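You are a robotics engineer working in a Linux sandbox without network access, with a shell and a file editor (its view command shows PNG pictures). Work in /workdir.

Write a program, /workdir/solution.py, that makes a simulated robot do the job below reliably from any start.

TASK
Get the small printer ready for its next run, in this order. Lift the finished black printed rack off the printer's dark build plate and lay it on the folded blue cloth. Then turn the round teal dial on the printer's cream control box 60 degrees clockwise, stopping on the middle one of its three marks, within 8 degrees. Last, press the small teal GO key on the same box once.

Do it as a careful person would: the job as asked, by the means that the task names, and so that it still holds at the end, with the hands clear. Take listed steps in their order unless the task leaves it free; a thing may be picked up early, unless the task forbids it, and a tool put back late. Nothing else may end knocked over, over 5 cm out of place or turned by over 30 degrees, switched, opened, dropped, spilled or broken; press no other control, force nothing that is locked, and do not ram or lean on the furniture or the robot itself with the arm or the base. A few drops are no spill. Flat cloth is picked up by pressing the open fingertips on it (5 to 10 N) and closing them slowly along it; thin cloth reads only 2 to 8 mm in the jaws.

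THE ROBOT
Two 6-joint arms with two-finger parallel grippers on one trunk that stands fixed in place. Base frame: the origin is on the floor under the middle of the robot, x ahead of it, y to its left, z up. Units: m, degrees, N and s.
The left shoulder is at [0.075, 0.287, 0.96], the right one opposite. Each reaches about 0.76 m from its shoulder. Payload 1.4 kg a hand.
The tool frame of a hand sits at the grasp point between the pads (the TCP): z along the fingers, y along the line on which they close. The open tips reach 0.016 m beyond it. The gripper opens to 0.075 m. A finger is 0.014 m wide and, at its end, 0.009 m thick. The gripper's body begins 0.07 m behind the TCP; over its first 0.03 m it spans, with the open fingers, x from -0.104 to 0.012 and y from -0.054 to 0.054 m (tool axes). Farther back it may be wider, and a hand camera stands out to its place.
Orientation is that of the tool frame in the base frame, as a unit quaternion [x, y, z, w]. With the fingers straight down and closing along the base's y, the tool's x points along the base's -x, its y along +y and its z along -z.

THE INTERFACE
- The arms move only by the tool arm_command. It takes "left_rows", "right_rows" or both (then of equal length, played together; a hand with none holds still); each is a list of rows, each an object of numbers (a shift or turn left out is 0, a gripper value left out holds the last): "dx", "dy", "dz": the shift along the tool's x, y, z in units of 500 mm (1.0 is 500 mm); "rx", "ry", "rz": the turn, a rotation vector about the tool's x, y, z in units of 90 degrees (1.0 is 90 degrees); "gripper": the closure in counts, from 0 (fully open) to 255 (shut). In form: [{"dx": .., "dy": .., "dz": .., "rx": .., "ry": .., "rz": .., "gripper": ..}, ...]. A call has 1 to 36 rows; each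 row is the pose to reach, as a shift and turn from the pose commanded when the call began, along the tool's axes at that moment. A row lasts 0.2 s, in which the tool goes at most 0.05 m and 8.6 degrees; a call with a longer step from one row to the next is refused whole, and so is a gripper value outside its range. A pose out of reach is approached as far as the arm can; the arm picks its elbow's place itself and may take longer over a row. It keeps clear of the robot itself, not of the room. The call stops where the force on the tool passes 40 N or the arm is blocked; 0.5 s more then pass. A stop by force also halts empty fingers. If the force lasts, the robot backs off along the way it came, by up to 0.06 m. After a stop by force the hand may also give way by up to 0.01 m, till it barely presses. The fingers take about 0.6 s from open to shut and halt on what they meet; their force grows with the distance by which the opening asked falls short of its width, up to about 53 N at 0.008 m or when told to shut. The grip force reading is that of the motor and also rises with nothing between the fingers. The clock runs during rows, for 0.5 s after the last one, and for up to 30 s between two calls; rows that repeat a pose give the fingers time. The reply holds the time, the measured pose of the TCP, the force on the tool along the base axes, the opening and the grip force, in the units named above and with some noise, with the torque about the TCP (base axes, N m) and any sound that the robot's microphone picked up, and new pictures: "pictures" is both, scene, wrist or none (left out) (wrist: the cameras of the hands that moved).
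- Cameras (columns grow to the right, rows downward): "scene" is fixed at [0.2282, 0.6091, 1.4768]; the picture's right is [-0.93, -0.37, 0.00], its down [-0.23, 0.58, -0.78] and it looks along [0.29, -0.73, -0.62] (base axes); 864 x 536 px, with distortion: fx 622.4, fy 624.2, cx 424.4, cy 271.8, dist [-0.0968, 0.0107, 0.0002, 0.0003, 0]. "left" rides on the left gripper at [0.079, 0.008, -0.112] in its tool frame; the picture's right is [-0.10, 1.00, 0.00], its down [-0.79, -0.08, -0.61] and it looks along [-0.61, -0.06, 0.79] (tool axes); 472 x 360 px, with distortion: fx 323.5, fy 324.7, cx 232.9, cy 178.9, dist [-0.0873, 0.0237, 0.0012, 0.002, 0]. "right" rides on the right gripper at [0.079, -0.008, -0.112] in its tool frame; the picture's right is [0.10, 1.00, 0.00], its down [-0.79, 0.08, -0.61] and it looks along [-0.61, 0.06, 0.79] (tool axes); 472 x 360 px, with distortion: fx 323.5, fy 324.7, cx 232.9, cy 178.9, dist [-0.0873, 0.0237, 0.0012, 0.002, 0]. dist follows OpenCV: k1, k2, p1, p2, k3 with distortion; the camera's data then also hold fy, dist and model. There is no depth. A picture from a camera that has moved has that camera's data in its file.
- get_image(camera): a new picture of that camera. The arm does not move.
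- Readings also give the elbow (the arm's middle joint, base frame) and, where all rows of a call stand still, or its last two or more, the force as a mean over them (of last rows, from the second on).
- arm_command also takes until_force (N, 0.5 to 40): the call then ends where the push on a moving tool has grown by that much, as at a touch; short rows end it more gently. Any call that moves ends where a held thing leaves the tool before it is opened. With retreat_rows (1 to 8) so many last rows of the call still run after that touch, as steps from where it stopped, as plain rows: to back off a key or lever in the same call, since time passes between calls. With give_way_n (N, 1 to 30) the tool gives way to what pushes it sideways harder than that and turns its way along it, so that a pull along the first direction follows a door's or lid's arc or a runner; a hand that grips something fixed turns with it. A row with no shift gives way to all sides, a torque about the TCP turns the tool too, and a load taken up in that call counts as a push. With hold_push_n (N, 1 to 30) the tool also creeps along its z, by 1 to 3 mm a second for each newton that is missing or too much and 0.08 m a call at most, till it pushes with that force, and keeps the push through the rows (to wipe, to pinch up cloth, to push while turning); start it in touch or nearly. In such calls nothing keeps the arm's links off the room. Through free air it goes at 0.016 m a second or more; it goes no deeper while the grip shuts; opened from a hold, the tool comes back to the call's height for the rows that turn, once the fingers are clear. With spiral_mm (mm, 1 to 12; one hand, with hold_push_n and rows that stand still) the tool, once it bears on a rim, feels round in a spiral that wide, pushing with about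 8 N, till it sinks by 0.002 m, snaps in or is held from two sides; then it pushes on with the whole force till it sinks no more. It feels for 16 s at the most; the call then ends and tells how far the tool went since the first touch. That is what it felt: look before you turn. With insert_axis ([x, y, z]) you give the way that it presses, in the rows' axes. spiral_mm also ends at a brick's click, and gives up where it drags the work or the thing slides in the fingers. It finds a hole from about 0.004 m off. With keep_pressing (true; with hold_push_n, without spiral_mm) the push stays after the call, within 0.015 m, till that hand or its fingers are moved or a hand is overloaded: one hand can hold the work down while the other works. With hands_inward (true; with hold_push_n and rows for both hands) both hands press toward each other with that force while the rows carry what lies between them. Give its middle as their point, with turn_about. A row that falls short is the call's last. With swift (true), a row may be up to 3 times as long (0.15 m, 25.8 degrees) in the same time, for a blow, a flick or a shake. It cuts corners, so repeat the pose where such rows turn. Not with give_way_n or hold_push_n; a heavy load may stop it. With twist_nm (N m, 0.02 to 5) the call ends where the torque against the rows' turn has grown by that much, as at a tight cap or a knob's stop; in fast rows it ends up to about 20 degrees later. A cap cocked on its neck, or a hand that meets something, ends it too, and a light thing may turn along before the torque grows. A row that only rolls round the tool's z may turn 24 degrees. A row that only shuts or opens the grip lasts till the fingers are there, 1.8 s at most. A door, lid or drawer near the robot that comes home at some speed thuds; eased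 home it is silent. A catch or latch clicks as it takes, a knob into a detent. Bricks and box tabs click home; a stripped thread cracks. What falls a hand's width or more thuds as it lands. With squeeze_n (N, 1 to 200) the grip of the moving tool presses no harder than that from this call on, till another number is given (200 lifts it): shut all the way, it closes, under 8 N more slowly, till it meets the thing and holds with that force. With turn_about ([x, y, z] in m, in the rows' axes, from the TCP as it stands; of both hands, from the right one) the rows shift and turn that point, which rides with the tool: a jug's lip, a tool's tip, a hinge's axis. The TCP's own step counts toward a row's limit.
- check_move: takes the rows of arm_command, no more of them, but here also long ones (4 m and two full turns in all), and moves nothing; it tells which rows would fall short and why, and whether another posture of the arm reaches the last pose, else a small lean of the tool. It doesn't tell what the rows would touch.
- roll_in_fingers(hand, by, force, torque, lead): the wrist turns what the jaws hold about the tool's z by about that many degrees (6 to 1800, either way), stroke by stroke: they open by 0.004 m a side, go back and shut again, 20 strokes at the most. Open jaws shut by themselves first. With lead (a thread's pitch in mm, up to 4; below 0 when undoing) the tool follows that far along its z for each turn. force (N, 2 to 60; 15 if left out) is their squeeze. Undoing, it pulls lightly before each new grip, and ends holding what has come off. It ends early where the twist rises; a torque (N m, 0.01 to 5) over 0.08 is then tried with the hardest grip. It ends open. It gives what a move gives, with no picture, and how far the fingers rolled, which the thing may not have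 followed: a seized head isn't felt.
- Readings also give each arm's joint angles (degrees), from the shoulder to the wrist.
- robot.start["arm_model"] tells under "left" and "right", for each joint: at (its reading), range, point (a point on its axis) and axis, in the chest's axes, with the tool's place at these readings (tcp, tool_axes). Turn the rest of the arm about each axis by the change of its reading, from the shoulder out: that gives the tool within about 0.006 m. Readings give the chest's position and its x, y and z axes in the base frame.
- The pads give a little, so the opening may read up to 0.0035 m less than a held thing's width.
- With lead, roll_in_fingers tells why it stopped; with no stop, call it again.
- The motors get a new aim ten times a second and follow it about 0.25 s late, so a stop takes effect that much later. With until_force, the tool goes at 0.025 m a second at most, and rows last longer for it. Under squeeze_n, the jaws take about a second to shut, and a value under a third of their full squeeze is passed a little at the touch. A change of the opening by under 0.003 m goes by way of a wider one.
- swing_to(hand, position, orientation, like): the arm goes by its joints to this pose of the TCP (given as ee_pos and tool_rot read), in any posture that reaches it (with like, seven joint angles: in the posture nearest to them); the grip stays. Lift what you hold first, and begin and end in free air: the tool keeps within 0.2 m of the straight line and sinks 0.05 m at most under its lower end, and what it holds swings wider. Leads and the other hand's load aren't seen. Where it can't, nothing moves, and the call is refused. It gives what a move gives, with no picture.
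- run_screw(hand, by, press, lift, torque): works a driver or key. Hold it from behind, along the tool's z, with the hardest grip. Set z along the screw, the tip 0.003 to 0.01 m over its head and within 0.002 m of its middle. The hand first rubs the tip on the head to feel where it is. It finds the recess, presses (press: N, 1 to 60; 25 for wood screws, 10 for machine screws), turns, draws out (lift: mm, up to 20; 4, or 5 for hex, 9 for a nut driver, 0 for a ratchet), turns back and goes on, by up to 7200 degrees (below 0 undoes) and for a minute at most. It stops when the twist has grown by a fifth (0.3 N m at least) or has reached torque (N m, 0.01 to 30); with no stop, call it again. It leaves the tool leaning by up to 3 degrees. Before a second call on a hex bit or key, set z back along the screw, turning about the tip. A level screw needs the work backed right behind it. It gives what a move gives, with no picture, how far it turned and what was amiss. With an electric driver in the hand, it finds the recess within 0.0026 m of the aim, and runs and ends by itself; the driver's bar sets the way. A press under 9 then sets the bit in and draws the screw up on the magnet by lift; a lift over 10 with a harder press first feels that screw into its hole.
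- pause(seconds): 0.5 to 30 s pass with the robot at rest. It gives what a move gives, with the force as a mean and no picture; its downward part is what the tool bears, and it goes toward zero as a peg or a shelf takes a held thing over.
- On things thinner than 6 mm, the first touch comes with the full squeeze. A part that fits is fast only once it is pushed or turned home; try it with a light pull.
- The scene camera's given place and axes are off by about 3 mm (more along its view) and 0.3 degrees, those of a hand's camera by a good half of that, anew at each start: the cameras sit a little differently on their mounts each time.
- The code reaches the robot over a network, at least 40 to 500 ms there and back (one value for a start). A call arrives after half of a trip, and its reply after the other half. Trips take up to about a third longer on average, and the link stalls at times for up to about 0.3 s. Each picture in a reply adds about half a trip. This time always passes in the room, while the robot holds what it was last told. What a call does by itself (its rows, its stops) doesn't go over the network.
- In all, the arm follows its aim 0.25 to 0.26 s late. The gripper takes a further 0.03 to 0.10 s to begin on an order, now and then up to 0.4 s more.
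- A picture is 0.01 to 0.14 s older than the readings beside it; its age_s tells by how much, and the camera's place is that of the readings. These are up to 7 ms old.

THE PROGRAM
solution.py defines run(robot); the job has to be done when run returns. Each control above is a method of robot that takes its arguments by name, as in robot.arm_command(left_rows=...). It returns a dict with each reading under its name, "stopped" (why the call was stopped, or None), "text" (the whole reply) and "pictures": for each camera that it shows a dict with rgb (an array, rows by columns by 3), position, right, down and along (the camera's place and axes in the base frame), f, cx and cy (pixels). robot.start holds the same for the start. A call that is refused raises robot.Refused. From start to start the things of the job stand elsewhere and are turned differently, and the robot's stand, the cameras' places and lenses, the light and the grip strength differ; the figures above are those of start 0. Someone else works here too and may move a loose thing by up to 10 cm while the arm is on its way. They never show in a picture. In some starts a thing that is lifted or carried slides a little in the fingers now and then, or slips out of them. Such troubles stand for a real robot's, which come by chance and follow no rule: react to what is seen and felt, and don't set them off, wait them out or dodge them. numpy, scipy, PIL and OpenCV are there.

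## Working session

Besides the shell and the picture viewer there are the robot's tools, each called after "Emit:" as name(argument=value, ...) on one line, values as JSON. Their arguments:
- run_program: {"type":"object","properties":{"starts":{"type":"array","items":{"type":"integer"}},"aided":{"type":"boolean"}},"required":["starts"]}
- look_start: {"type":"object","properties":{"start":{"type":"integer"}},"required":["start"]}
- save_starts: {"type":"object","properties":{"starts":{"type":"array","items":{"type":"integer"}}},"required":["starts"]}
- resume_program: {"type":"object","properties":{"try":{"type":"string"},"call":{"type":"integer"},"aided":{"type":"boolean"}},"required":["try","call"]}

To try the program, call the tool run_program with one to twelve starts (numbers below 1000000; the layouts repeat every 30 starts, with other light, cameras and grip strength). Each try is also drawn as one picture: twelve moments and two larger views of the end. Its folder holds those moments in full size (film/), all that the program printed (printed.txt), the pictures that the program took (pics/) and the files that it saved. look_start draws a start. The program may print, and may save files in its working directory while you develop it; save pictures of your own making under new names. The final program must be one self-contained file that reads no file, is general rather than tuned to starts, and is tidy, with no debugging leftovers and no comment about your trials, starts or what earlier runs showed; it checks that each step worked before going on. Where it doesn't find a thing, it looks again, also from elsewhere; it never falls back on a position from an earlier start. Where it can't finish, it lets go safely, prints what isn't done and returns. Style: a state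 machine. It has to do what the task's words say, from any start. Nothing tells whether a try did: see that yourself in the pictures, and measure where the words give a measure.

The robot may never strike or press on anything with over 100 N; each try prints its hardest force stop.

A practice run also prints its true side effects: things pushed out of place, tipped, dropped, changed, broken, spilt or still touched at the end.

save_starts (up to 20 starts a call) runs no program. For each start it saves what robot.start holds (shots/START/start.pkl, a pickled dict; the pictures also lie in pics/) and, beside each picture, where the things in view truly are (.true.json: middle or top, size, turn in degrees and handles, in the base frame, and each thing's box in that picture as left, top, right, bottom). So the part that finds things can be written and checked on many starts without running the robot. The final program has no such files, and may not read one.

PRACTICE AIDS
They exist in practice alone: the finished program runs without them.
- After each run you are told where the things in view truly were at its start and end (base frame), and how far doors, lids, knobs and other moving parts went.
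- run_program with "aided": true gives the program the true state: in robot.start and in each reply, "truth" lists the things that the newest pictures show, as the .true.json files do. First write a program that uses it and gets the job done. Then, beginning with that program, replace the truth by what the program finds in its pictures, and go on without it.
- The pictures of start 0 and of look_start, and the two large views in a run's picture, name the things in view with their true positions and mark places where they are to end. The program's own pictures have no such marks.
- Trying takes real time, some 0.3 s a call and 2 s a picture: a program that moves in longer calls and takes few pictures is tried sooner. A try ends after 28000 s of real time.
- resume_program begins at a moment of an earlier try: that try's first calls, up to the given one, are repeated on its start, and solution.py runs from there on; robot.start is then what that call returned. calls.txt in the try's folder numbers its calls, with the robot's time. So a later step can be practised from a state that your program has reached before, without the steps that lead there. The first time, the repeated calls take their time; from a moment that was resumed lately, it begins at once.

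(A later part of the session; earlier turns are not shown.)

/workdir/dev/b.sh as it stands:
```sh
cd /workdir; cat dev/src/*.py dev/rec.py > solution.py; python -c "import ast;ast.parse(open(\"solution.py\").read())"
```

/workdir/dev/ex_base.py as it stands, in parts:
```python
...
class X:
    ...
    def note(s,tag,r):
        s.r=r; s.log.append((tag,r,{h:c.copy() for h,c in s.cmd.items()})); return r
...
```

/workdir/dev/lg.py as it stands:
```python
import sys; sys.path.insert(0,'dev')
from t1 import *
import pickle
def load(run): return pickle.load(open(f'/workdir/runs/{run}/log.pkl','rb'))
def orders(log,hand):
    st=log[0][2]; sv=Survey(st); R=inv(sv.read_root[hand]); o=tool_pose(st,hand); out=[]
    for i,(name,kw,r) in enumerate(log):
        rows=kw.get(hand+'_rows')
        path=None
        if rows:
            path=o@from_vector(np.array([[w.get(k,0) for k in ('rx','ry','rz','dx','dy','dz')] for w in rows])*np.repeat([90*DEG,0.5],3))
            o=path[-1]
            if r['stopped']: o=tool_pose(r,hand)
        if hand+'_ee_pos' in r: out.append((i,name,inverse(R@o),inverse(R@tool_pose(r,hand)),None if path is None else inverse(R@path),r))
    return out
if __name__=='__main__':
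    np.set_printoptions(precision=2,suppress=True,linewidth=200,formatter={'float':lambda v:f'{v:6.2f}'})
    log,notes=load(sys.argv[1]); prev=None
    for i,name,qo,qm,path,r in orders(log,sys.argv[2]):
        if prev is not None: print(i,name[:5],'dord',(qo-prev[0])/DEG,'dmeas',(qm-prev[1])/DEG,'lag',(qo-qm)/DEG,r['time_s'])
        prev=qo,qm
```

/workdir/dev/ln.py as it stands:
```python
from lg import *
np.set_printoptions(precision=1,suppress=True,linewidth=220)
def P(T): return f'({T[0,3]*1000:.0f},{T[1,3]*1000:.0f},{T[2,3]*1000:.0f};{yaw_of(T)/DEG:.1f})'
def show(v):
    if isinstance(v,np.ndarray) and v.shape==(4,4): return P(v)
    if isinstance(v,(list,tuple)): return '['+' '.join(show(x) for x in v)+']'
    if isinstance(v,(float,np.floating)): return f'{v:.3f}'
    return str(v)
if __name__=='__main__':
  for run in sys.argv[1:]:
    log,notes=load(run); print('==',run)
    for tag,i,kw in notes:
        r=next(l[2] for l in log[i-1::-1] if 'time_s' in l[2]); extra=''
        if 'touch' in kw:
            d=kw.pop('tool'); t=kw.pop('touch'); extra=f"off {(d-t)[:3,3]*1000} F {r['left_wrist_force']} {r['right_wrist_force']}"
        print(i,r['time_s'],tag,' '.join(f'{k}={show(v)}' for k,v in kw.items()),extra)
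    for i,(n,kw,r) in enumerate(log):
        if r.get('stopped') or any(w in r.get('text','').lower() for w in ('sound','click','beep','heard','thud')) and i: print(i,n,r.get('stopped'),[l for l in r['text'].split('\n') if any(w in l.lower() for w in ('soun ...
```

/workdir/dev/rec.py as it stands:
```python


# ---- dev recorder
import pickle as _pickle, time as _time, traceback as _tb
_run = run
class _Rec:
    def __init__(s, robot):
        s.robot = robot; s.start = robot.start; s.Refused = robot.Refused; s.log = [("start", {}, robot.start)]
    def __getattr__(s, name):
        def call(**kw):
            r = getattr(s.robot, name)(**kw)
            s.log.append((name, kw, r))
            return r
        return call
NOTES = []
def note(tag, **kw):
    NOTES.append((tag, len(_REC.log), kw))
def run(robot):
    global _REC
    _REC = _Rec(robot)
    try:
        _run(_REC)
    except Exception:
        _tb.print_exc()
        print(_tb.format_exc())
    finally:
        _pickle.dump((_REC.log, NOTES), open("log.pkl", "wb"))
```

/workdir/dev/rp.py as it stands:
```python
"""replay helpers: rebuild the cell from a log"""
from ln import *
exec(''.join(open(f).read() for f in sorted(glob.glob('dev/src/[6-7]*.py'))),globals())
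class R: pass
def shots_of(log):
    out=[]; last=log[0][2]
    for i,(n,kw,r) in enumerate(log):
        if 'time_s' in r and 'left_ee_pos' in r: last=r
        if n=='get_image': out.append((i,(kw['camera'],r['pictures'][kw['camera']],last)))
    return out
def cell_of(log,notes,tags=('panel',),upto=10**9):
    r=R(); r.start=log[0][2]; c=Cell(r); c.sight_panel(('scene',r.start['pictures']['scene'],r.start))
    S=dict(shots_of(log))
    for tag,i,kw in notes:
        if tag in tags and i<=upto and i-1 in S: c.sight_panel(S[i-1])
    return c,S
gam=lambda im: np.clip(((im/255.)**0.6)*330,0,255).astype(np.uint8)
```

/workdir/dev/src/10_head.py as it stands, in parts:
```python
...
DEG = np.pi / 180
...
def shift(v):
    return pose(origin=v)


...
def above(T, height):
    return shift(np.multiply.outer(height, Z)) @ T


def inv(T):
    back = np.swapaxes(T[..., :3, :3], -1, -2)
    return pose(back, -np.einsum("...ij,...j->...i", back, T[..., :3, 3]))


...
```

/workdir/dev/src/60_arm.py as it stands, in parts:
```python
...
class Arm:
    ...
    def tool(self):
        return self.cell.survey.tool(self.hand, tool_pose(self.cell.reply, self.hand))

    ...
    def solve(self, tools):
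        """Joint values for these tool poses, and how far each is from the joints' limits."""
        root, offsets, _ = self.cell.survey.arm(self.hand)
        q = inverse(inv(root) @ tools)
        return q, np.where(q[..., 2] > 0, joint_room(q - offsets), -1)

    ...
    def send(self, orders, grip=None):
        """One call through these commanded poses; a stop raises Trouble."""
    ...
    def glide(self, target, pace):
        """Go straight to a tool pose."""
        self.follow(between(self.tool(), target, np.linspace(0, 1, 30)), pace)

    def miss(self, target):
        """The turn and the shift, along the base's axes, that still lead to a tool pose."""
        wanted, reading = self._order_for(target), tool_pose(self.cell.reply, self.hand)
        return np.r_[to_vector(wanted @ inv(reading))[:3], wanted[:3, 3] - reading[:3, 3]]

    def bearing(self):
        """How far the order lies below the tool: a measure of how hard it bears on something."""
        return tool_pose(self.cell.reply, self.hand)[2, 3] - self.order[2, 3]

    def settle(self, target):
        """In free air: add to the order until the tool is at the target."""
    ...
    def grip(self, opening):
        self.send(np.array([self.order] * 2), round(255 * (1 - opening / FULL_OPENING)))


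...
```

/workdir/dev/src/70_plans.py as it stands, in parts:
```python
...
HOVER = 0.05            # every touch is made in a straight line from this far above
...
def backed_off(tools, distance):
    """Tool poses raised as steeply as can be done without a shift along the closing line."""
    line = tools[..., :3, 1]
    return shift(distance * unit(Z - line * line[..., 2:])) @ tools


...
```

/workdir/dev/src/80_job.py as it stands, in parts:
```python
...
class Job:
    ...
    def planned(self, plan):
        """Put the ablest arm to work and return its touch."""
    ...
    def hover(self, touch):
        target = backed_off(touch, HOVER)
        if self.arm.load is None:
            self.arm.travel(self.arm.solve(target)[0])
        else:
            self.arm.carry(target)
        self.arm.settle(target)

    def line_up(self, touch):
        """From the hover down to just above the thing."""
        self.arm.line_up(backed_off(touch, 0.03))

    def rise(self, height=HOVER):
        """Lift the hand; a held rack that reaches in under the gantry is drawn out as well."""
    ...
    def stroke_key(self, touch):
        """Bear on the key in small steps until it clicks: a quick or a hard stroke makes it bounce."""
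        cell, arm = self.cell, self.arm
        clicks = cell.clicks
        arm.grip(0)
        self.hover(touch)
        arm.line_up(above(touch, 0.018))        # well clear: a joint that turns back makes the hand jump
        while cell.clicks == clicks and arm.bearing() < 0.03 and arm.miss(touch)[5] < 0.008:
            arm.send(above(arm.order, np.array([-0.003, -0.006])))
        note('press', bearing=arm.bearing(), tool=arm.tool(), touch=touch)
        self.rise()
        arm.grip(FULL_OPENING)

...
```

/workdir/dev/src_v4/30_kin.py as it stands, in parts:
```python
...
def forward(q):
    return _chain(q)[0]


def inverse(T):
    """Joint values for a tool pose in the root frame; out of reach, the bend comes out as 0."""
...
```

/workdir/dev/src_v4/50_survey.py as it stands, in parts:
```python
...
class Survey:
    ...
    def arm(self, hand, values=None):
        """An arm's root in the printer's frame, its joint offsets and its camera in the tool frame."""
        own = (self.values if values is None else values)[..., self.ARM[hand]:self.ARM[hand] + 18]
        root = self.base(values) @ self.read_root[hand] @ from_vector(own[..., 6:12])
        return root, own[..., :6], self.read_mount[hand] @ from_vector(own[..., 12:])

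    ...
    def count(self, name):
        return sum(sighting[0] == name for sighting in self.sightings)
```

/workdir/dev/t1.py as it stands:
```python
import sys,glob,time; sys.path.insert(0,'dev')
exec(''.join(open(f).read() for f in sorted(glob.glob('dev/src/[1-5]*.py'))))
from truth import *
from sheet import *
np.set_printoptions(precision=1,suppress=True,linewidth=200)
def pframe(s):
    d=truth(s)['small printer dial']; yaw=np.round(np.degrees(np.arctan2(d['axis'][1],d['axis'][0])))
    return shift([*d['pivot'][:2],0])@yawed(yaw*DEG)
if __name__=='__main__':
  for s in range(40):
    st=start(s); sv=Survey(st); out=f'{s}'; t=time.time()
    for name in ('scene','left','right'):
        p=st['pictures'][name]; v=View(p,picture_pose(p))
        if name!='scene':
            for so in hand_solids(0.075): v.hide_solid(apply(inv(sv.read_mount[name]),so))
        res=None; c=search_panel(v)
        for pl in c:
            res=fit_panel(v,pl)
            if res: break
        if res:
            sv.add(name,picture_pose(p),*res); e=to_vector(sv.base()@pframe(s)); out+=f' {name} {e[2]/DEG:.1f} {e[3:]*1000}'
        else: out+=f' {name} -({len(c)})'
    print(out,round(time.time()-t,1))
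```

View /workdir/dev/z.png

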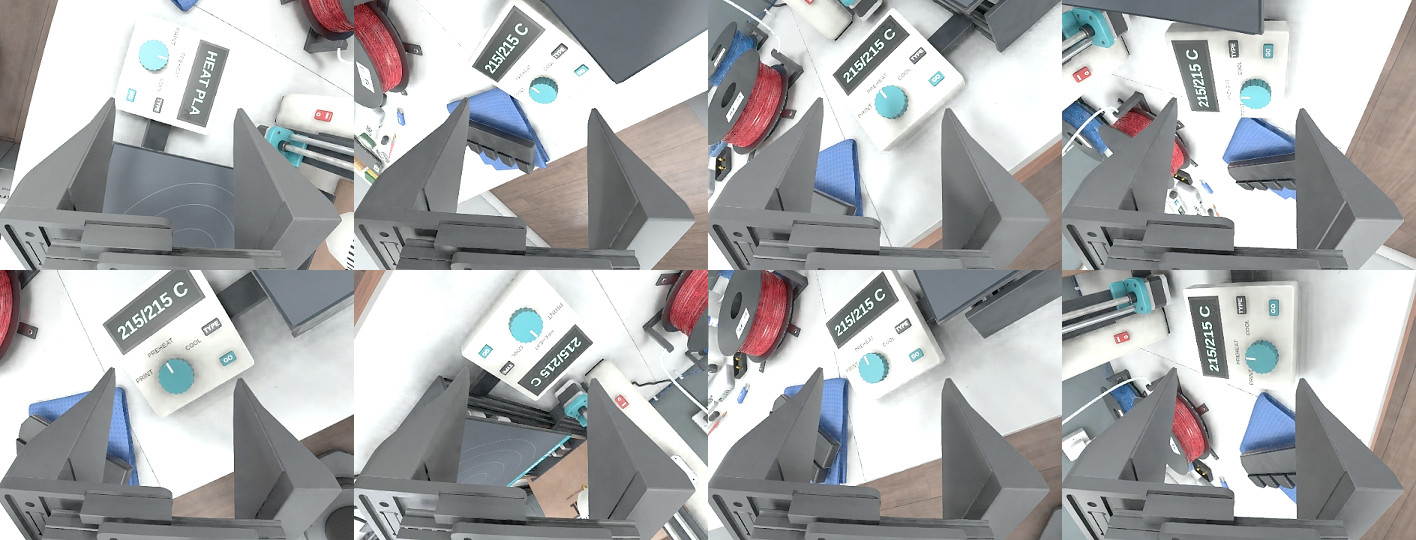

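```bash
cd /workdir; cat > dev/xk7.py <<'E'

def experiment(job):
    cell=job.cell; rng=np.random.default_rng(1)
    touch=job.planned(plan_key); arm=job.arm
    print(arm.hand,'q',arm.solve(touch)[0]/DEG,'axis',touch[:3,2]*100)
    arm.grip(0); job.hover(touch)
    res={s:[] for s in STYLES}
    for rep in range(REPS):
      for style in STYLES:
        arm.trim=np.zeros(6)
        t=shift(np.r_[rng.normal(0,0.0015,2),0])@touch
        arm.glide(shift(np.r_[rng.normal(0,0.012,2),0.02])@backed_off(t,HOVER),0.6)
        arm.glide(backed_off(t,HOVER),0.6); arm.settle(backed_off(t,HOVER))
        c0=cell.clicks
        arm.line_up(above(t,0.018)); c1=cell.clicks
        while cell.clicks==c0 and arm.bearing()<0.03 and arm.miss(t)[5]<0.008:
            arm.send(above(arm.order,np.array([-0.003,-0.006])))
        if 'more' in style: arm.send(above(arm.order,np.array([-0.002,-0.004])))
        c2=cell.clicks
        if 'old' in style: job.rise()
        if 'brisk' in style: arm.send(above(arm.order,np.array([0.03,0.05,0.06])))
        if 'soft' in style: arm.send(above(arm.order,np.array([0.003,0.01,0.02,0.03,0.04,0.05])))
        if 'shoulder' in style:
            R=cell.survey.read_root[arm.hand]; local=inv(R)@arm.order; q0=inverse(local)
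            arm.send(R@forward(q0-np.outer([2.5,4.5,5.5],np.eye(6)[1])*DEG)@inv(forward(q0))@local)
        res[style].append('P'*(c1-c0)+str(c2-c1)+'+'*(cell.clicks-c2))
    for s in STYLES: print(s,' '.join(res[s]))
E
(cat dev/xk7.py; echo "STYLES=['old','brisk','soft','shoulder','more old','more brisk']; REPS=10") > dev/xk_.py; python dev/mkres.py 040_start118 114 dev/xk_.py
```

```text
(no output)
```

Emit:
resume_program(try="040_start118", call=114)

```text
start 118: the program ran to its end; ended at 651 s after 325 calls; force stops 1, the hardest at 40 N; side effects: mini key is still touched; picture: runs/042_start118/film.png
truly, at the start (base frame, m): printed tool rack middle [0.675, -0.196, 0.86], turned 4.0 degrees; folded cleaning cloth middle [0.552, 0.284, 0.77], turned -110.0 degrees; small printer dial middle [0.565, 0.109, 0.803], turned to 0.0 degrees (shut 0.0, open 120.0); go key middle [0.556, 0.061, 0.794], slid to -0.0 (shut 0.0, open 0.002); large printer cord middle [0.64, -0.339, 0.717]; slate build plate middle [0.658, -0.111, 0.849], turned -90.0 degrees; small printer bed middle [0.657, -0.106, 0.837], slid to 0.0 (shut 0.0, open 0.17); small printer type key middle [0.586, 0.059, 0.805], slid to -0.0 (shut 0.0, open 0.002); large printer type key middle [0.703, -0.556, 0.813], slid to -0.0 (shut 0.0, open 0.002); home key middle [0.721, -0.556, 0.822], slid to -0.0 (shut 0.0, open 0.002); large printer power switch middle [0.75, -0.523, 0.801], turned to -12.0 degrees (shut -12.0, open 12.0)
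truly, at the end (base frame, m): printed tool rack middle [0.554, 0.284, 0.79], turned 40.0 degrees; folded cleaning cloth middle [0.552, 0.284, 0.77], turned -110.0 degrees; small printer dial middle [0.565, 0.109, 0.803], turned to 60.0 degrees (shut 0.0, open 120.0); small printer type key middle [0.586, 0.059, 0.805], slid to -0.0 (shut 0.0, open 0.002); small printer bed middle [0.657, -0.106, 0.837], slid to 0.0001 (shut 0.0, open 0.17); slate build plate middle [0.658, -0.111, 0.849], turned -90.0 degrees; small printer power switch middle [0.802, 0.113, 0.85], turned to 12.0 degrees (shut -12.0, open 12.0); small printer head middle [0.758, -0.006, 0.984], slid to 0.0 (shut -0.015, open 0.21); small printer beam middle [0.778, -0.048, 0.986], slid to 0.0 (shut -0.08, open 0.08); curved print scrap middle [0.898, -0.024, 0.762], turned -90.0 degrees; small printer feed tube middle [0.75, 0.123, 1.117]; crimson pla spool middle [0.835, 0.35, 0.81], turned -70.0 degrees; small printer spool turntable middle [0.835, 0.35, 0.778], turned to -0.0 degrees (shut 0.0, open 360.0); large printer cord middle [0.64, -0.339, 0.717]; small printer head cable middle [0.789, 0.054, 1.186]
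truly, parts that move: small printer dial turns from 0 (shut) to 120 (open) degrees: 0 at the start, 0 to 60 on the way, 60 at the end; go key slides from 0 (shut) to 2 (open) mm: -0 at the start, -0 to 2 on the way, 0.1 at the end; small printer bed slides from 0 (shut) to 170 (open) mm: 0 at the start, 0 to 0.1 on the way, 0.1 at the end; small printer type key slides from 0 (shut) to 2 (open) mm: -0 at the start, -0 to -0 on the way, -0 at the end; large printer type key slides from 0 (shut) to 2 (open) mm: -0 at the start, -0 to -0 on the way, -0 at the end; home key slides from 0 (shut) to 2 (open) mm: -0 at the start, -0 to -0 on the way, -0 at the end; large printer power switch turns from -12 (shut) to 12 (open) degrees: -12 at the start, -12 to -12 on the way, -12 at the end; small printer head slides from -15 (shut) to 210 (open) mm: 0 at the start, 0 to 0 on the way, 0 at the end
right q [ 39.   64.9  32.4  41.1   4.1 -53.3] axis [ 32.1  34.2 -88.3]
Traceback (most recent call last):
  File "solution.py", line 1749, in run
    _run(_REC)
    ~~~~^^^^^^
  File "solution.py", line 1699, in run
    experiment(job)
    ~~~~~~~~~~^^^^^
  File "solution.py", line 1719, in experiment
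    if 'old' in style: job.rise()
                       ~~~~~~~~^^
  File "solution.py", line 1460, in rise
    arm.glide(target, pace=0.3)
    ~~~~~~~~~^^^^^^^^^^^^^^^^^^
  File "solution.py", line 969, in glide
    self.follow(between(self.tool(), target, np.linspace(0, 1, 30)), pace)
    ~~~~~~~~~~~^^^^^^^^^^^^^^^^^^^^^^^^^^^^^^^^^^^^^^^^^^^^^^^^^^^^^^^^^^^
  File "solution.py", line 947, in follow
    self.send(part)
    ~~~~~~~~~^^^^^^
  File "solution.py", line 930, in send
    raise Trouble(f"the {self.hand} arm was stopped: {reply['stopped']}")
<run_path>.Trouble: the right arm was stopped: stopped in row 4 (right hand): the force on the tool passed its limit at 40 N (the readings are from after the stop); the commanded pose is now the measured one
Traceback (most recent call last):
  File "solution.py", line 1749, in run
    _run(_REC)
    ~~~~^^^^^^
  File "solution.py", line 1699, in run
    experiment(job)
    ~~~~~~~~~~^^^^^
  File "solution.py", line 1719, in experiment
    if 'old' in style: job.rise()
                       ~~~~~~~~^^
  File "solution.py", line 1460, in rise
    arm.glide(target, pace=0.3)
    ~~~~~~~~~^^^^^^^^^^^^^^^^^^
  File "solution.py", line 969, in glide
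    self.follow(between(self.tool(), target, np.linspace(0, 1, 30)), pace)
    ~~~~~~~~~~~^^^^^^^^^^^^^^^^^^^^^^^^^^^^^^^^^^^^^^^^^^^^^^^^^^^^^^^^^^^
  File "solution.py", line 947, in follow
    self.send(part)
    ~~~~~~~~~^^^^^^
  File "solution.py", line 930, in send
    raise Trouble(f"the {self.hand} arm was stopped: {reply['stopped']}")
<run_path>.Trouble: the right arm was stopped: stopped in row 4 (right hand): the force on the tool passed its limit at 40 N (the readings are from after the stop); the commanded pose is now the measured one
```

```bash
cd /workdir; cat > dev/t26.py <<'E'
from rp import *
run=sys.argv[1]; log,notes=load(run)
order=None; h='right'
s=''
for i,(n,k,r) in enumerate(log):
    rows=k.get('right_rows') or k.get('left_rows')
    if not rows: continue
    c=str(r.get('heard')).count('click')
    if c or r['stopped']: s+=f" {i}:{len(rows)}r{'*'*c}{'STOP' if r['stopped'] else ''}"
print(s)
for i in range(len(log)-12,len(log)):
    n,k,r=log[i]; rows=k.get('right_rows'); print(i,len(rows),np.array(r['right_ee_pos'])*1000,r['right_wrist_force'],r['right_joint angles'],r.get('heard'))
print(log[-1][2]['text'][:600])
E
python dev/t26.py 042_start118
```

```text
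 15:2r* 26:2r* 37:2r* 49:2r* 63:2r* 75:2r* 87:2r* 88:8r** 100:2r* 112:2r* 123:2r* 135:2r* 147:2r* 163:2r* 179:2r* 188:2r* 201:2r* 212:2r* 227:2r* 239:2r* 250:2r* 260:2r* 276:2r* 291:2r* 308:2r* 324:2r* 325:8r***STOP
314 5 [549.3  71.  838.4] [6.2, 5.2, 0.9] [38.8, 64.0, 0.0, 43.5, 40.9, 84.0, -53.3] None
315 2 [548.1  69.4 831.9] [2.5, 2.7, 1.0] [38.8, 64.1, 0.0, 44.5, 40.3, 84.1, -53.3] None
316 2 [547.6  68.9 831.7] [-5.8, -3.1, -1.6] [38.8, 64.1, 0.0, 44.6, 40.4, 84.1, -53.3] None
317 2 [548.9  70.  841.2] [-5.9, -4.1, -0.8] [38.8, 63.9, 0.0, 43.0, 41.7, 84.1, -53.0] None
318 2 [546.6  69.  832.8] [5.6, 4.8, 1.0] [38.9, 64.1, 0.0, 44.2, 40.9, 84.1, -53.0] None
319 2 [547.7  68.8 833.3] [1.9, 3.1, -0.5] [38.8, 64.0, 0.0, 44.3, 40.7, 84.1, -53.1] None
320 2 [549.   70.4 833.2] [-4.8, -2.5, 0.8] [38.8, 64.2, 0.0, 44.3, 40.1, 84.1, -53.1] None
321 2 [549.   70.3 829.4] [7.9, 6.1, 1.5] [38.8, 64.2, 0.0, 45.1, 39.2, 84.1, -53.1] None
322 2 [549.2  70.2 824. ] [6.2, 4.2, 1.2] [38.8, 64.3, 0.0, 46.2, 37.9, 84.1, -53.1] None
323 2 [549.5  71.2 819.6] [0.6, 1.3, 2.0] [38.8, 64.5, 0.0, 47.0, 36.6, 84.2, -53.1] None
324 2 [550.1  71.2 818.8] [6.9, 5.4, 2.3] [38.8, 64.5, 0.0, 47.2, 36.2, 84.2, -53.1] click
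325 8 [547.6  72.7 819.1] [1.3, 0.2, -0.1] [39.1, 64.1, 0.0, 47.8, 36.1, 84.1, -52.8] click, click, click
time_s: 650.7
left_ee_pos: [0.2191, 0.459, 1.0153]
left_tool_rot: [-0.379, 0.915, 0.053, 0.131]
left_wrist_force: [-0.7, 0.3, -0.3]
left_ft_torque: [0.03, 0.0, 0.01]
left_opening: 0.0751
left_grasp_force: 0.1
left_joint angles: [-45.1, -15.1, 0.0, 109.0, 69.8, 89.9, -0.1]
left_elbow: [0.0229, 0.263, 1.2147]
right_ee_pos: [0.5476, 0.0727, 0.8191]
right_tool_rot: [0.7, -0.658, -0.016, -0.279]
right_wrist_force: [1.3, 0.2, -0.1]
right_ft_torque: [0.0, 0.23, 0.01]
right_opening: 0.0079
right_grasp_force: 45.3
right_joint angles: [39.1, 64.1, 0.0, 47.8, 36.1, 84.1, -52.8]
right_elbow: [0.2602, -0.1
```

```bash
cd /workdir; (cat dev/xk7.py; echo "STYLES=['brisk','soft']; REPS=20") > dev/xk_.py; python dev/mkres.py 040_start118 114 dev/xk_.py; for r in 040_start109 040_start91 040_start92 040_start97 040_start99 034_start65 034_start66 034_start71 034_start75 034_start76 034_start77 034_start79 034_start88 033_start18 032_start25 031_start23; do python - $r <<'E'
import sys; sys.path.insert(0,'dev')
from lg import *
log,notes=load(sys.argv[1])
i=[i for t,i,kw in notes if t=='pointer'][-1]; j,kw=[(i,kw) for t,i,kw in notes if t=='press'][-1]
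r=log[j-1][2]; h='right' if 'right_rows' in log[j-1][1] else 'left'
print(sys.argv[1],'resume at',i-1,h,r[h+'_joint angles'],np.round(kw['touch'][:3,2],2))
E
done
```

```text
040_start109 resume at 85 right [42.7, 62.0, 0.0, 51.7, 49.6, 103.2, -43.9] [ 0.3  0.  -0.9]
040_start91 resume at 80 right [28.1, 49.0, 0.0, 76.6, 31.6, 82.4, -97.1] [ 0.3  0.  -0.9]
040_start92 resume at 141 right [22.7, 58.5, 0.0, 59.0, 44.6, 81.6, -97.6] [ 0.3  0.  -0.9]
040_start97 resume at 90 right [29.5, 68.4, 0.0, 39.9, 53.2, 84.4, -97.6] [ 0.3  0.  -0.9]
040_start99 resume at 84 right [26.9, 53.9, 0.0, 68.6, 40.0, 81.8, -100.5] [ 0.3  0.  -0.9]
034_start65 resume at 88 right [31.0, 62.2, 0.0, 51.1, 42.9, 85.6, -96.0] [ 0.3  0.  -0.9]
034_start66 resume at 86 right [23.5, 54.5, 0.0, 66.1, 36.6, 82.8, -98.4] [ 0.3  0.  -0.9]
034_start71 resume at 84 right [35.4, 64.6, 0.0, 47.6, 49.3, 88.8, -100.9] [ 0.3  0.  -0.9]
034_start75 resume at 113 right [19.7, 66.8, 0.0, 45.6, 30.6, 82.8, 6.4] [ 0.6 -0.2 -0.8]
034_start76 resume at 87 right [30.8, 66.7, 0.0, 45.0, 49.1, 90.2, -101.6] [ 0.3 -0.1 -0.9]
034_start77 resume at 112 right [27.0, 42.9, 0.0, 87.2, 28.8, 83.2, -95.7] [ 0.3  0.  -0.9]
034_start79 resume at 76 right [42.7, 61.3, 0.0, 53.3, 47.4, 103.3, -44.0] [ 0.3  0.  -0.9]
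034_start88 resume at 80 right [38.7, 65.0, 0.0, 45.9, 37.9, 84.1, -52.9] [ 0.3  0.3 -0.9]
033_start18 resume at 123 right [28.2, 53.0, 0.0, 70.1, 38.2, 84.9, -95.9] [ 0.3  0.  -0.9]
032_start25 resume at 120 right [26.9, 55.0, 0.0, 66.2, 40.2, 81.3, -96.0] [ 0.3  0.  -0.9]
031_start23 resume at 109 right [34.2, 36.6, 0.0, 99.0, 20.7, 86.8, -100.0] [ 0.3  0.  -0.9]
```

Emit:
resume_program(try="040_start118", call=114)

```text
start 118: the program ran to its end; ended at 879 s after 495 calls; force stops 0; side effects: none; picture: runs/043_start118/film.png
truly, at the start (base frame, m): printed tool rack middle [0.675, -0.196, 0.86], turned 4.0 degrees; folded cleaning cloth middle [0.552, 0.284, 0.77], turned -110.0 degrees; small printer dial middle [0.565, 0.109, 0.803], turned to 0.0 degrees (shut 0.0, open 120.0); go key middle [0.556, 0.061, 0.794], slid to -0.0 (shut 0.0, open 0.002); large printer cord middle [0.64, -0.339, 0.717]; slate build plate middle [0.658, -0.111, 0.849], turned -90.0 degrees; small printer bed middle [0.657, -0.106, 0.837], slid to 0.0 (shut 0.0, open 0.17); small printer type key middle [0.586, 0.059, 0.805], slid to -0.0 (shut 0.0, open 0.002); large printer type key middle [0.703, -0.556, 0.813], slid to -0.0 (shut 0.0, open 0.002); home key middle [0.721, -0.556, 0.822], slid to -0.0 (shut 0.0, open 0.002); large printer power switch middle [0.75, -0.523, 0.801], turned to -12.0 degrees (shut -12.0, open 12.0)
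truly, at the end (base frame, m): printed tool rack middle [0.554, 0.284, 0.79], turned 40.0 degrees; folded cleaning cloth middle [0.552, 0.284, 0.77], turned -110.0 degrees; small printer dial middle [0.565, 0.109, 0.803], turned to 60.0 degrees (shut 0.0, open 120.0); go key middle [0.556, 0.061, 0.794], slid to -0.0 (shut 0.0, open 0.002); small printer type key middle [0.586, 0.059, 0.805], slid to -0.0 (shut 0.0, open 0.002); small printer bed middle [0.657, -0.106, 0.837], slid to 0.0001 (shut 0.0, open 0.17); slate build plate middle [0.658, -0.111, 0.849], turned -90.0 degrees; small printer power switch middle [0.802, 0.113, 0.85], turned to 12.0 degrees (shut -12.0, open 12.0); small printer head middle [0.758, -0.006, 0.984], slid to 0.0 (shut -0.015, open 0.21); small printer beam middle [0.778, -0.048, 0.986], slid to 0.0 (shut -0.08, open 0.08); small printer feed tube middle [0.75, 0.123, 1.117]; curved print scrap middle [0.898, -0.024, 0.762], turned -90.0 degrees; crimson pla spool middle [0.835, 0.35, 0.81], turned -70.0 degrees; small printer spool turntable middle [0.835, 0.35, 0.778], turned to -0.0 degrees (shut 0.0, open 360.0); small printer head cable middle [0.789, 0.054, 1.186]; large printer cord middle [0.64, -0.339, 0.717]
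truly, parts that move: small printer dial turns from 0 (shut) to 120 (open) degrees: 0 at the start, 0 to 60 on the way, 60 at the end; go key slides from 0 (shut) to 2 (open) mm: -0 at the start, -0 to 2 on the way, -0 at the end; small printer bed slides from 0 (shut) to 170 (open) mm: 0 at the start, 0 to 0.1 on the way, 0.1 at the end; small printer type key slides from 0 (shut) to 2 (open) mm: -0 at the start, -0 to -0 on the way, -0 at the end; large printer type key slides from 0 (shut) to 2 (open) mm: -0 at the start, -0 to -0 on the way, -0 at the end; home key slides from 0 (shut) to 2 (open) mm: -0 at the start, -0 to -0 on the way, -0 at the end; large printer power switch turns from -12 (shut) to 12 (open) degrees: -12 at the start, -12 to -12 on the way, -12 at the end; small printer head slides from -15 (shut) to 210 (open) mm: 0 at the start, 0 to 0 on the way, 0 at the end
right q [ 39.   64.9  32.4  41.1   4.1 -53.3] axis [ 32.1  34.2 -88.3]
brisk 1 1 1 1 1 1 1 1 1 1 1 1 1 1 1 1 1 1 1 1
soft 1 1 1 1 1 1 1 1 1 1 1 1 1 1 1 1 1 1 1 1
```

```bash
cd /workdir; (cat dev/xk7.py; echo "STYLES=['brisk','soft']; REPS=12") > dev/xk_.py; python dev/mkres.py 034_start75 112 dev/xk_.py; sed -n 111,114p runs/034_start75/calls.txt
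```

```text
111 246.7 s arm_command
112 247.8 s pause
113 247.8 s get_image
114 249.8 s arm_command
```

Emit:
resume_program(try="034_start75", call=112)

```text
start 75: the program ran to its end; ended at 606 s after 316 calls; force stops 0; side effects: none; picture: runs/044_start75/film.png
truly, at the start (base frame, m): printed tool rack middle [0.79, -0.098, 0.86], turned 45.0 degrees; folded cleaning cloth middle [0.38, 0.168, 0.77], turned 43.0 degrees; small printer dial middle [0.606, -0.018, 0.803], turned to 0.0 degrees (shut 0.0, open 120.0); go key middle [0.633, -0.058, 0.794], slid to -0.0 (shut 0.0, open 0.002); usb stick middle [0.438, 0.389, 0.764], turned -25.0 degrees; small printer type key middle [0.655, -0.039, 0.805], slid to -0.0 (shut 0.0, open 0.002)
truly, at the end (base frame, m): printed tool rack middle [0.387, 0.175, 0.79], turned 92.0 degrees; folded cleaning cloth middle [0.38, 0.168, 0.77], turned 43.0 degrees; small printer dial middle [0.606, -0.018, 0.803], turned to 58.2 degrees (shut 0.0, open 120.0); go key middle [0.633, -0.058, 0.794], slid to -0.0 (shut 0.0, open 0.002); small printer type key middle [0.655, -0.039, 0.805], slid to -0.0 (shut 0.0, open 0.002); small printer bed middle [0.823, -0.105, 0.837], slid to 0.0001 (shut 0.0, open 0.17); slate build plate middle [0.827, -0.108, 0.849], turned -45.0 degrees; small printer power switch middle [0.77, 0.152, 0.85], turned to 12.0 degrees (shut -12.0, open 12.0); art brush middle [0.281, 0.536, 0.765], turned -43.0 degrees; small printer head middle [0.823, 0.037, 0.984], slid to 0.0 (shut -0.015, open 0.21); marker pen middle [0.286, 0.569, 0.769], turned -48.0 degrees; small printer beam middle [0.867, 0.022, 0.986], slid to 0.0 (shut -0.08, open 0.08); printed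 plaque middle [0.337, 0.599, 0.767], turned -45.0 degrees; filler tin lid middle [0.2, 0.646, 0.762], turned -20.0 degrees; printed enclosure middle [0.421, 0.52, 0.771], turned -45.0 degrees; filler tin middle [0.268, 0.672, 0.771], turned -45.0 degrees
truly, parts that move: small printer dial turns from 0 (shut) to 120 (open) degrees: 0 at the start, 0 to 58.9 on the way, 58.2 at the end; go key slides from 0 (shut) to 2 (open) mm: -0 at the start, -0 to 2 on the way, -0 at the end; small printer type key slides from 0 (shut) to 2 (open) mm: -0 at the start, -0 to -0 on the way, -0 at the end; bench scale tare button slides from 0 (shut) to 2 (open) mm: -0 at the start, -0 to -0 on the way, -0 at the end; dryer start key slides from 0 (shut) to 2 (open) mm: -0 at the start, -0 to -0 on the way, -0 at the end; dryer dial turns from 0 (shut) to 120 (open) degrees: 0 at the start, 0 to 0 on the way, 0 at the end; dryer lid turns from 0 (shut) to 95 (open) degrees: -0 at the start, -0 to -0 on the way, -0 at the end; small printer bed slides from 0 (shut) to 170 (open) mm: 0 at the start, 0 to 0.1 on the way, 0.1 at the end
right q [19.7 65.9 33.4 28.2 10.1 -2. ] axis [ 62.7 -10.6 -77.2]
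brisk 1 1 1 1 1 1 1 1 1 1 1 1
soft 1 1 1 1 1 1 1 1 1 1 1 1
```

```bash
cd /workdir; python dev/mkres.py 031_start23 108 dev/xk_.py
```

```text
(no output)
```

Emit:
resume_program(try="031_start23", call=108)

```text
start 23: the program ran to its end; ended at 659 s after 291 calls; force stops 0; side effects: none; picture: runs/045_start23/film.png
truly, at the start (base frame, m): printed tool rack middle [0.649, -0.099, 0.86], turned 45.0 degrees; folded cleaning cloth middle [0.254, 0.18, 0.77], turned 72.0 degrees; small printer dial middle [0.464, -0.018, 0.803], turned to 0.0 degrees (shut 0.0, open 120.0); go key middle [0.491, -0.059, 0.794], slid to -0.0 (shut 0.0, open 0.002); small printer feed tube middle [0.585, 0.122, 1.117]; small printer type key middle [0.514, -0.039, 0.805], slid to -0.0 (shut 0.0, open 0.002); usb stick middle [0.297, 0.389, 0.764], turned -25.0 degrees; crimson pla spool middle [0.484, 0.343, 0.81], turned -25.0 degrees; small printer power switch middle [0.629, 0.152, 0.85], turned to 12.0 degrees (shut -12.0, open 12.0); small printer head middle [0.682, 0.037, 0.984], slid to 0.0 (shut -0.015, open 0.21); small printer head cable middle [0.661, 0.102, 1.186]
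truly, at the end (base frame, m): printed tool rack middle [0.25, 0.182, 0.79], turned 124.0 degrees; folded cleaning cloth middle [0.254, 0.181, 0.77], turned 72.0 degrees; small printer dial middle [0.464, -0.018, 0.803], turned to 59.2 degrees (shut 0.0, open 120.0); go key middle [0.491, -0.059, 0.794], slid to -0.0 (shut 0.0, open 0.002); small printer type key middle [0.514, -0.039, 0.805], slid to -0.0 (shut 0.0, open 0.002); small printer bed middle [0.681, -0.106, 0.837], slid to 0.0001 (shut 0.0, open 0.17); slate build plate middle [0.685, -0.108, 0.849], turned -45.0 degrees; printed enclosure middle [0.279, 0.52, 0.771], turned -45.0 degrees; small printer power switch middle [0.629, 0.152, 0.85], turned to 12.0 degrees (shut -12.0, open 12.0); small printer head middle [0.682, 0.037, 0.984], slid to 0.0 (shut -0.015, open 0.21); art brush middle [0.14, 0.536, 0.765], turned -43.0 degrees; usb stick middle [0.297, 0.389, 0.764], turned -25.0 degrees; marker pen middle [0.145, 0.569, 0.769], turned -48.0 degrees; dryer dial middle [0.298, 0.598, 0.784], turned to 0.0 degrees (shut 0.0, open 120.0); printed plaque middle [0.196, 0.599, 0.767], turned -45.0 degrees; nozzle dish middle [0.357, 0.449, 0.767], turned 45.0 degrees
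truly, parts that move: small printer dial turns from 0 (shut) to 120 (open) degrees: 0 at the start, 0 to 59.3 on the way, 59.2 at the end; go key slides from 0 (shut) to 2 (open) mm: -0 at the start, -0 to 2 on the way, -0 at the end; small printer type key slides from 0 (shut) to 2 (open) mm: -0 at the start, -0 to -0 on the way, -0 at the end; small printer power switch turns from -12 (shut) to 12 (open) degrees: 12 at the start, 12 to 12 on the way, 12 at the end; small printer head slides from -15 (shut) to 210 (open) mm: 0 at the start, 0 to 0 on the way, 0 at the end; dryer dial turns from 0 (shut) to 120 (open) degrees: 0 at the start, 0 to 0 on the way, 0 at the end; dryer start key slides from 0 (shut) to 2 (open) mm: -0 at the start, -0 to -0 on the way, -0 at the end; dryer lid turns from 0 (shut) to 95 (open) degrees: -0 at the start, -0 to -0 on the way, -0 at the end
right q [  33.7   36.8   86.8   23.3    4.7 -100.6] axis [ 34.2   0.  -94. ]
brisk 1 1 1 1 1 1 1 1 1 1 1 1
soft 1 1 1 1 1 1 1 1 1 1 1 1
```

```bash
cd /workdir; python dev/mkres.py 040_start97 89 dev/xk_.py
```

```text
(no output)
```

Emit:
resume_program(try="040_start97", call=89)

```text
start 97: the program ran to its end; ended at 623 s after 324 calls; force stops 0; side effects: none; picture: runs/046_start97/film.png
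truly, at the start (base frame, m): printed tool rack middle [0.755, -0.063, 0.86], turned 45.0 degrees; folded cleaning cloth middle [0.442, 0.098, 0.77], turned 132.0 degrees; small printer dial middle [0.57, 0.017, 0.803], turned to 0.0 degrees (shut 0.0, open 120.0); go key middle [0.597, -0.023, 0.794], slid to -0.0 (shut 0.0, open 0.002); small printer type key middle [0.62, -0.003, 0.805], slid to -0.0 (shut 0.0, open 0.002); usb stick middle [0.403, 0.424, 0.764], turned -25.0 degrees
truly, at the end (base frame, m): printed tool rack middle [0.444, 0.1, 0.79], turned 91.0 degrees; folded cleaning cloth middle [0.442, 0.098, 0.77], turned 132.0 degrees; small printer dial middle [0.57, 0.017, 0.803], turned to 59.0 degrees (shut 0.0, open 120.0); go key middle [0.597, -0.023, 0.794], slid to -0.0 (shut 0.0, open 0.002); small printer type key middle [0.62, -0.003, 0.805], slid to -0.0 (shut 0.0, open 0.002); small printer bed middle [0.787, -0.07, 0.837], slid to 0.0 (shut 0.0, open 0.17); slate build plate middle [0.791, -0.072, 0.849], turned -45.0 degrees; small printer head middle [0.788, 0.073, 0.984], slid to 0.0 (shut -0.015, open 0.21); art brush middle [0.246, 0.571, 0.765], turned -43.0 degrees; marker pen middle [0.251, 0.605, 0.769], turned -48.0 degrees; small printer beam middle [0.832, 0.057, 0.986], slid to 0.0 (shut -0.08, open 0.08); printed enclosure middle [0.385, 0.555, 0.771], turned -45.0 degrees; usb stick middle [0.403, 0.424, 0.764], turned -25.0 degrees; printed plaque middle [0.302, 0.634, 0.767], turned -45.0 degrees; filler tin lid middle [0.164, 0.681, 0.762], turned -20.0 degrees; dryer dial middle [0.404, 0.634, 0.784], turned to 0.0 degrees (shut 0.0, open 120.0)
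truly, parts that move: small printer dial turns from 0 (shut) to 120 (open) degrees: 0 at the start, 0 to 59 on the way, 59 at the end; go key slides from 0 (shut) to 2 (open) mm: -0 at the start, -0 to 2 on the way, -0 at the end; small printer type key slides from 0 (shut) to 2 (open) mm: -0 at the start, -0 to -0 on the way, -0 at the end; dryer dial turns from 0 (shut) to 120 (open) degrees: 0 at the start, 0 to 0 on the way, 0 at the end; dryer start key slides from 0 (shut) to 2 (open) mm: -0 at the start, -0 to -0 on the way, -0 at the end; bench scale tare button slides from 0 (shut) to 2 (open) mm: -0 at the start, -0 to -0 on the way, -0 at the end; small printer bed slides from 0 (shut) to 170 (open) mm: 0 at the start, 0 to 0 on the way, 0 at the end; small printer head slides from -15 (shut) to 210 (open) mm: 0 at the start, 0 to 0 on the way, 0 at the end
right q [ 29.2  67.1  28.4  51.3   5.8 -98.9] axis [ 34.2   0.  -94. ]
brisk 1 1 1 1 1 1 1 1 1 1 1 1
soft 1 1 1 1 1 1 1 1 1 1 1 1
```

```bash
cd /workdir; python - <<'E'
p='dev/src/80_job.py'; s=open(p).read()
def rep(a,b):
    global s
    assert s.count(a)==1,(a,s.count(a))
    s=s.replace(a,b)
rep('''        """Bear on the key in small steps until it clicks: a quick or a hard stroke makes it bounce."""
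''','''        """Bear on the key in small steps until it clicks.

        A quick or a hard stroke makes it bounce, and so does a sideways move, at which the soft arm dips.
        So the hand lines up well above the key and then goes only straight down and straight up.
        """
''')
rep("""        arm.line_up(above(touch, 0.018))        # well clear: a joint that turns back makes the hand jump
""","""        arm.line_up(above(touch, 0.018))
""")
rep("""        note('press', bearing=arm.bearing(), tool=arm.tool(), touch=touch)
        self.rise()
""","""        note('press', bearing=arm.bearing(), tool=arm.tool(), touch=touch)
        arm.send(above(arm.order, np.array([0.03, 0.05, 0.06])))
""")
open(p,'w').write(s)
E
sh dev/b.sh; rm -rf dev/src_v5; cp -r dev/src dev/src_v5
cat > dev/chk.py <<'E'
"""python dev/chk.py NNN : clicks, stops and troubles of each try of a batch"""
from lg import *
import os
for d in sorted(glob.glob(f'runs/{sys.argv[1]}_start*')):
    run=os.path.basename(d); log,notes=load(run)
    ev=[f"{i}:{r['heard']}" for i,(n,k,r) in enumerate(log) if r.get('heard')]
    st=[f"{i}:{r['stopped'][:70]}" for i,(n,k,r) in enumerate(log) if r.get('stopped')]
    pr=[(i,np.round((kw['tool']-kw['touch'])[:3,3]*1000,1).tolist()) for t,i,kw in notes if t=='press']
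    print(run,ev,st,'press',pr,'display',[(round(kw['same'],2) if kw['same'] is not None else None,kw['clicks']) for t,i,kw in notes if t=='display'])
E
```

```text
(no output)
```

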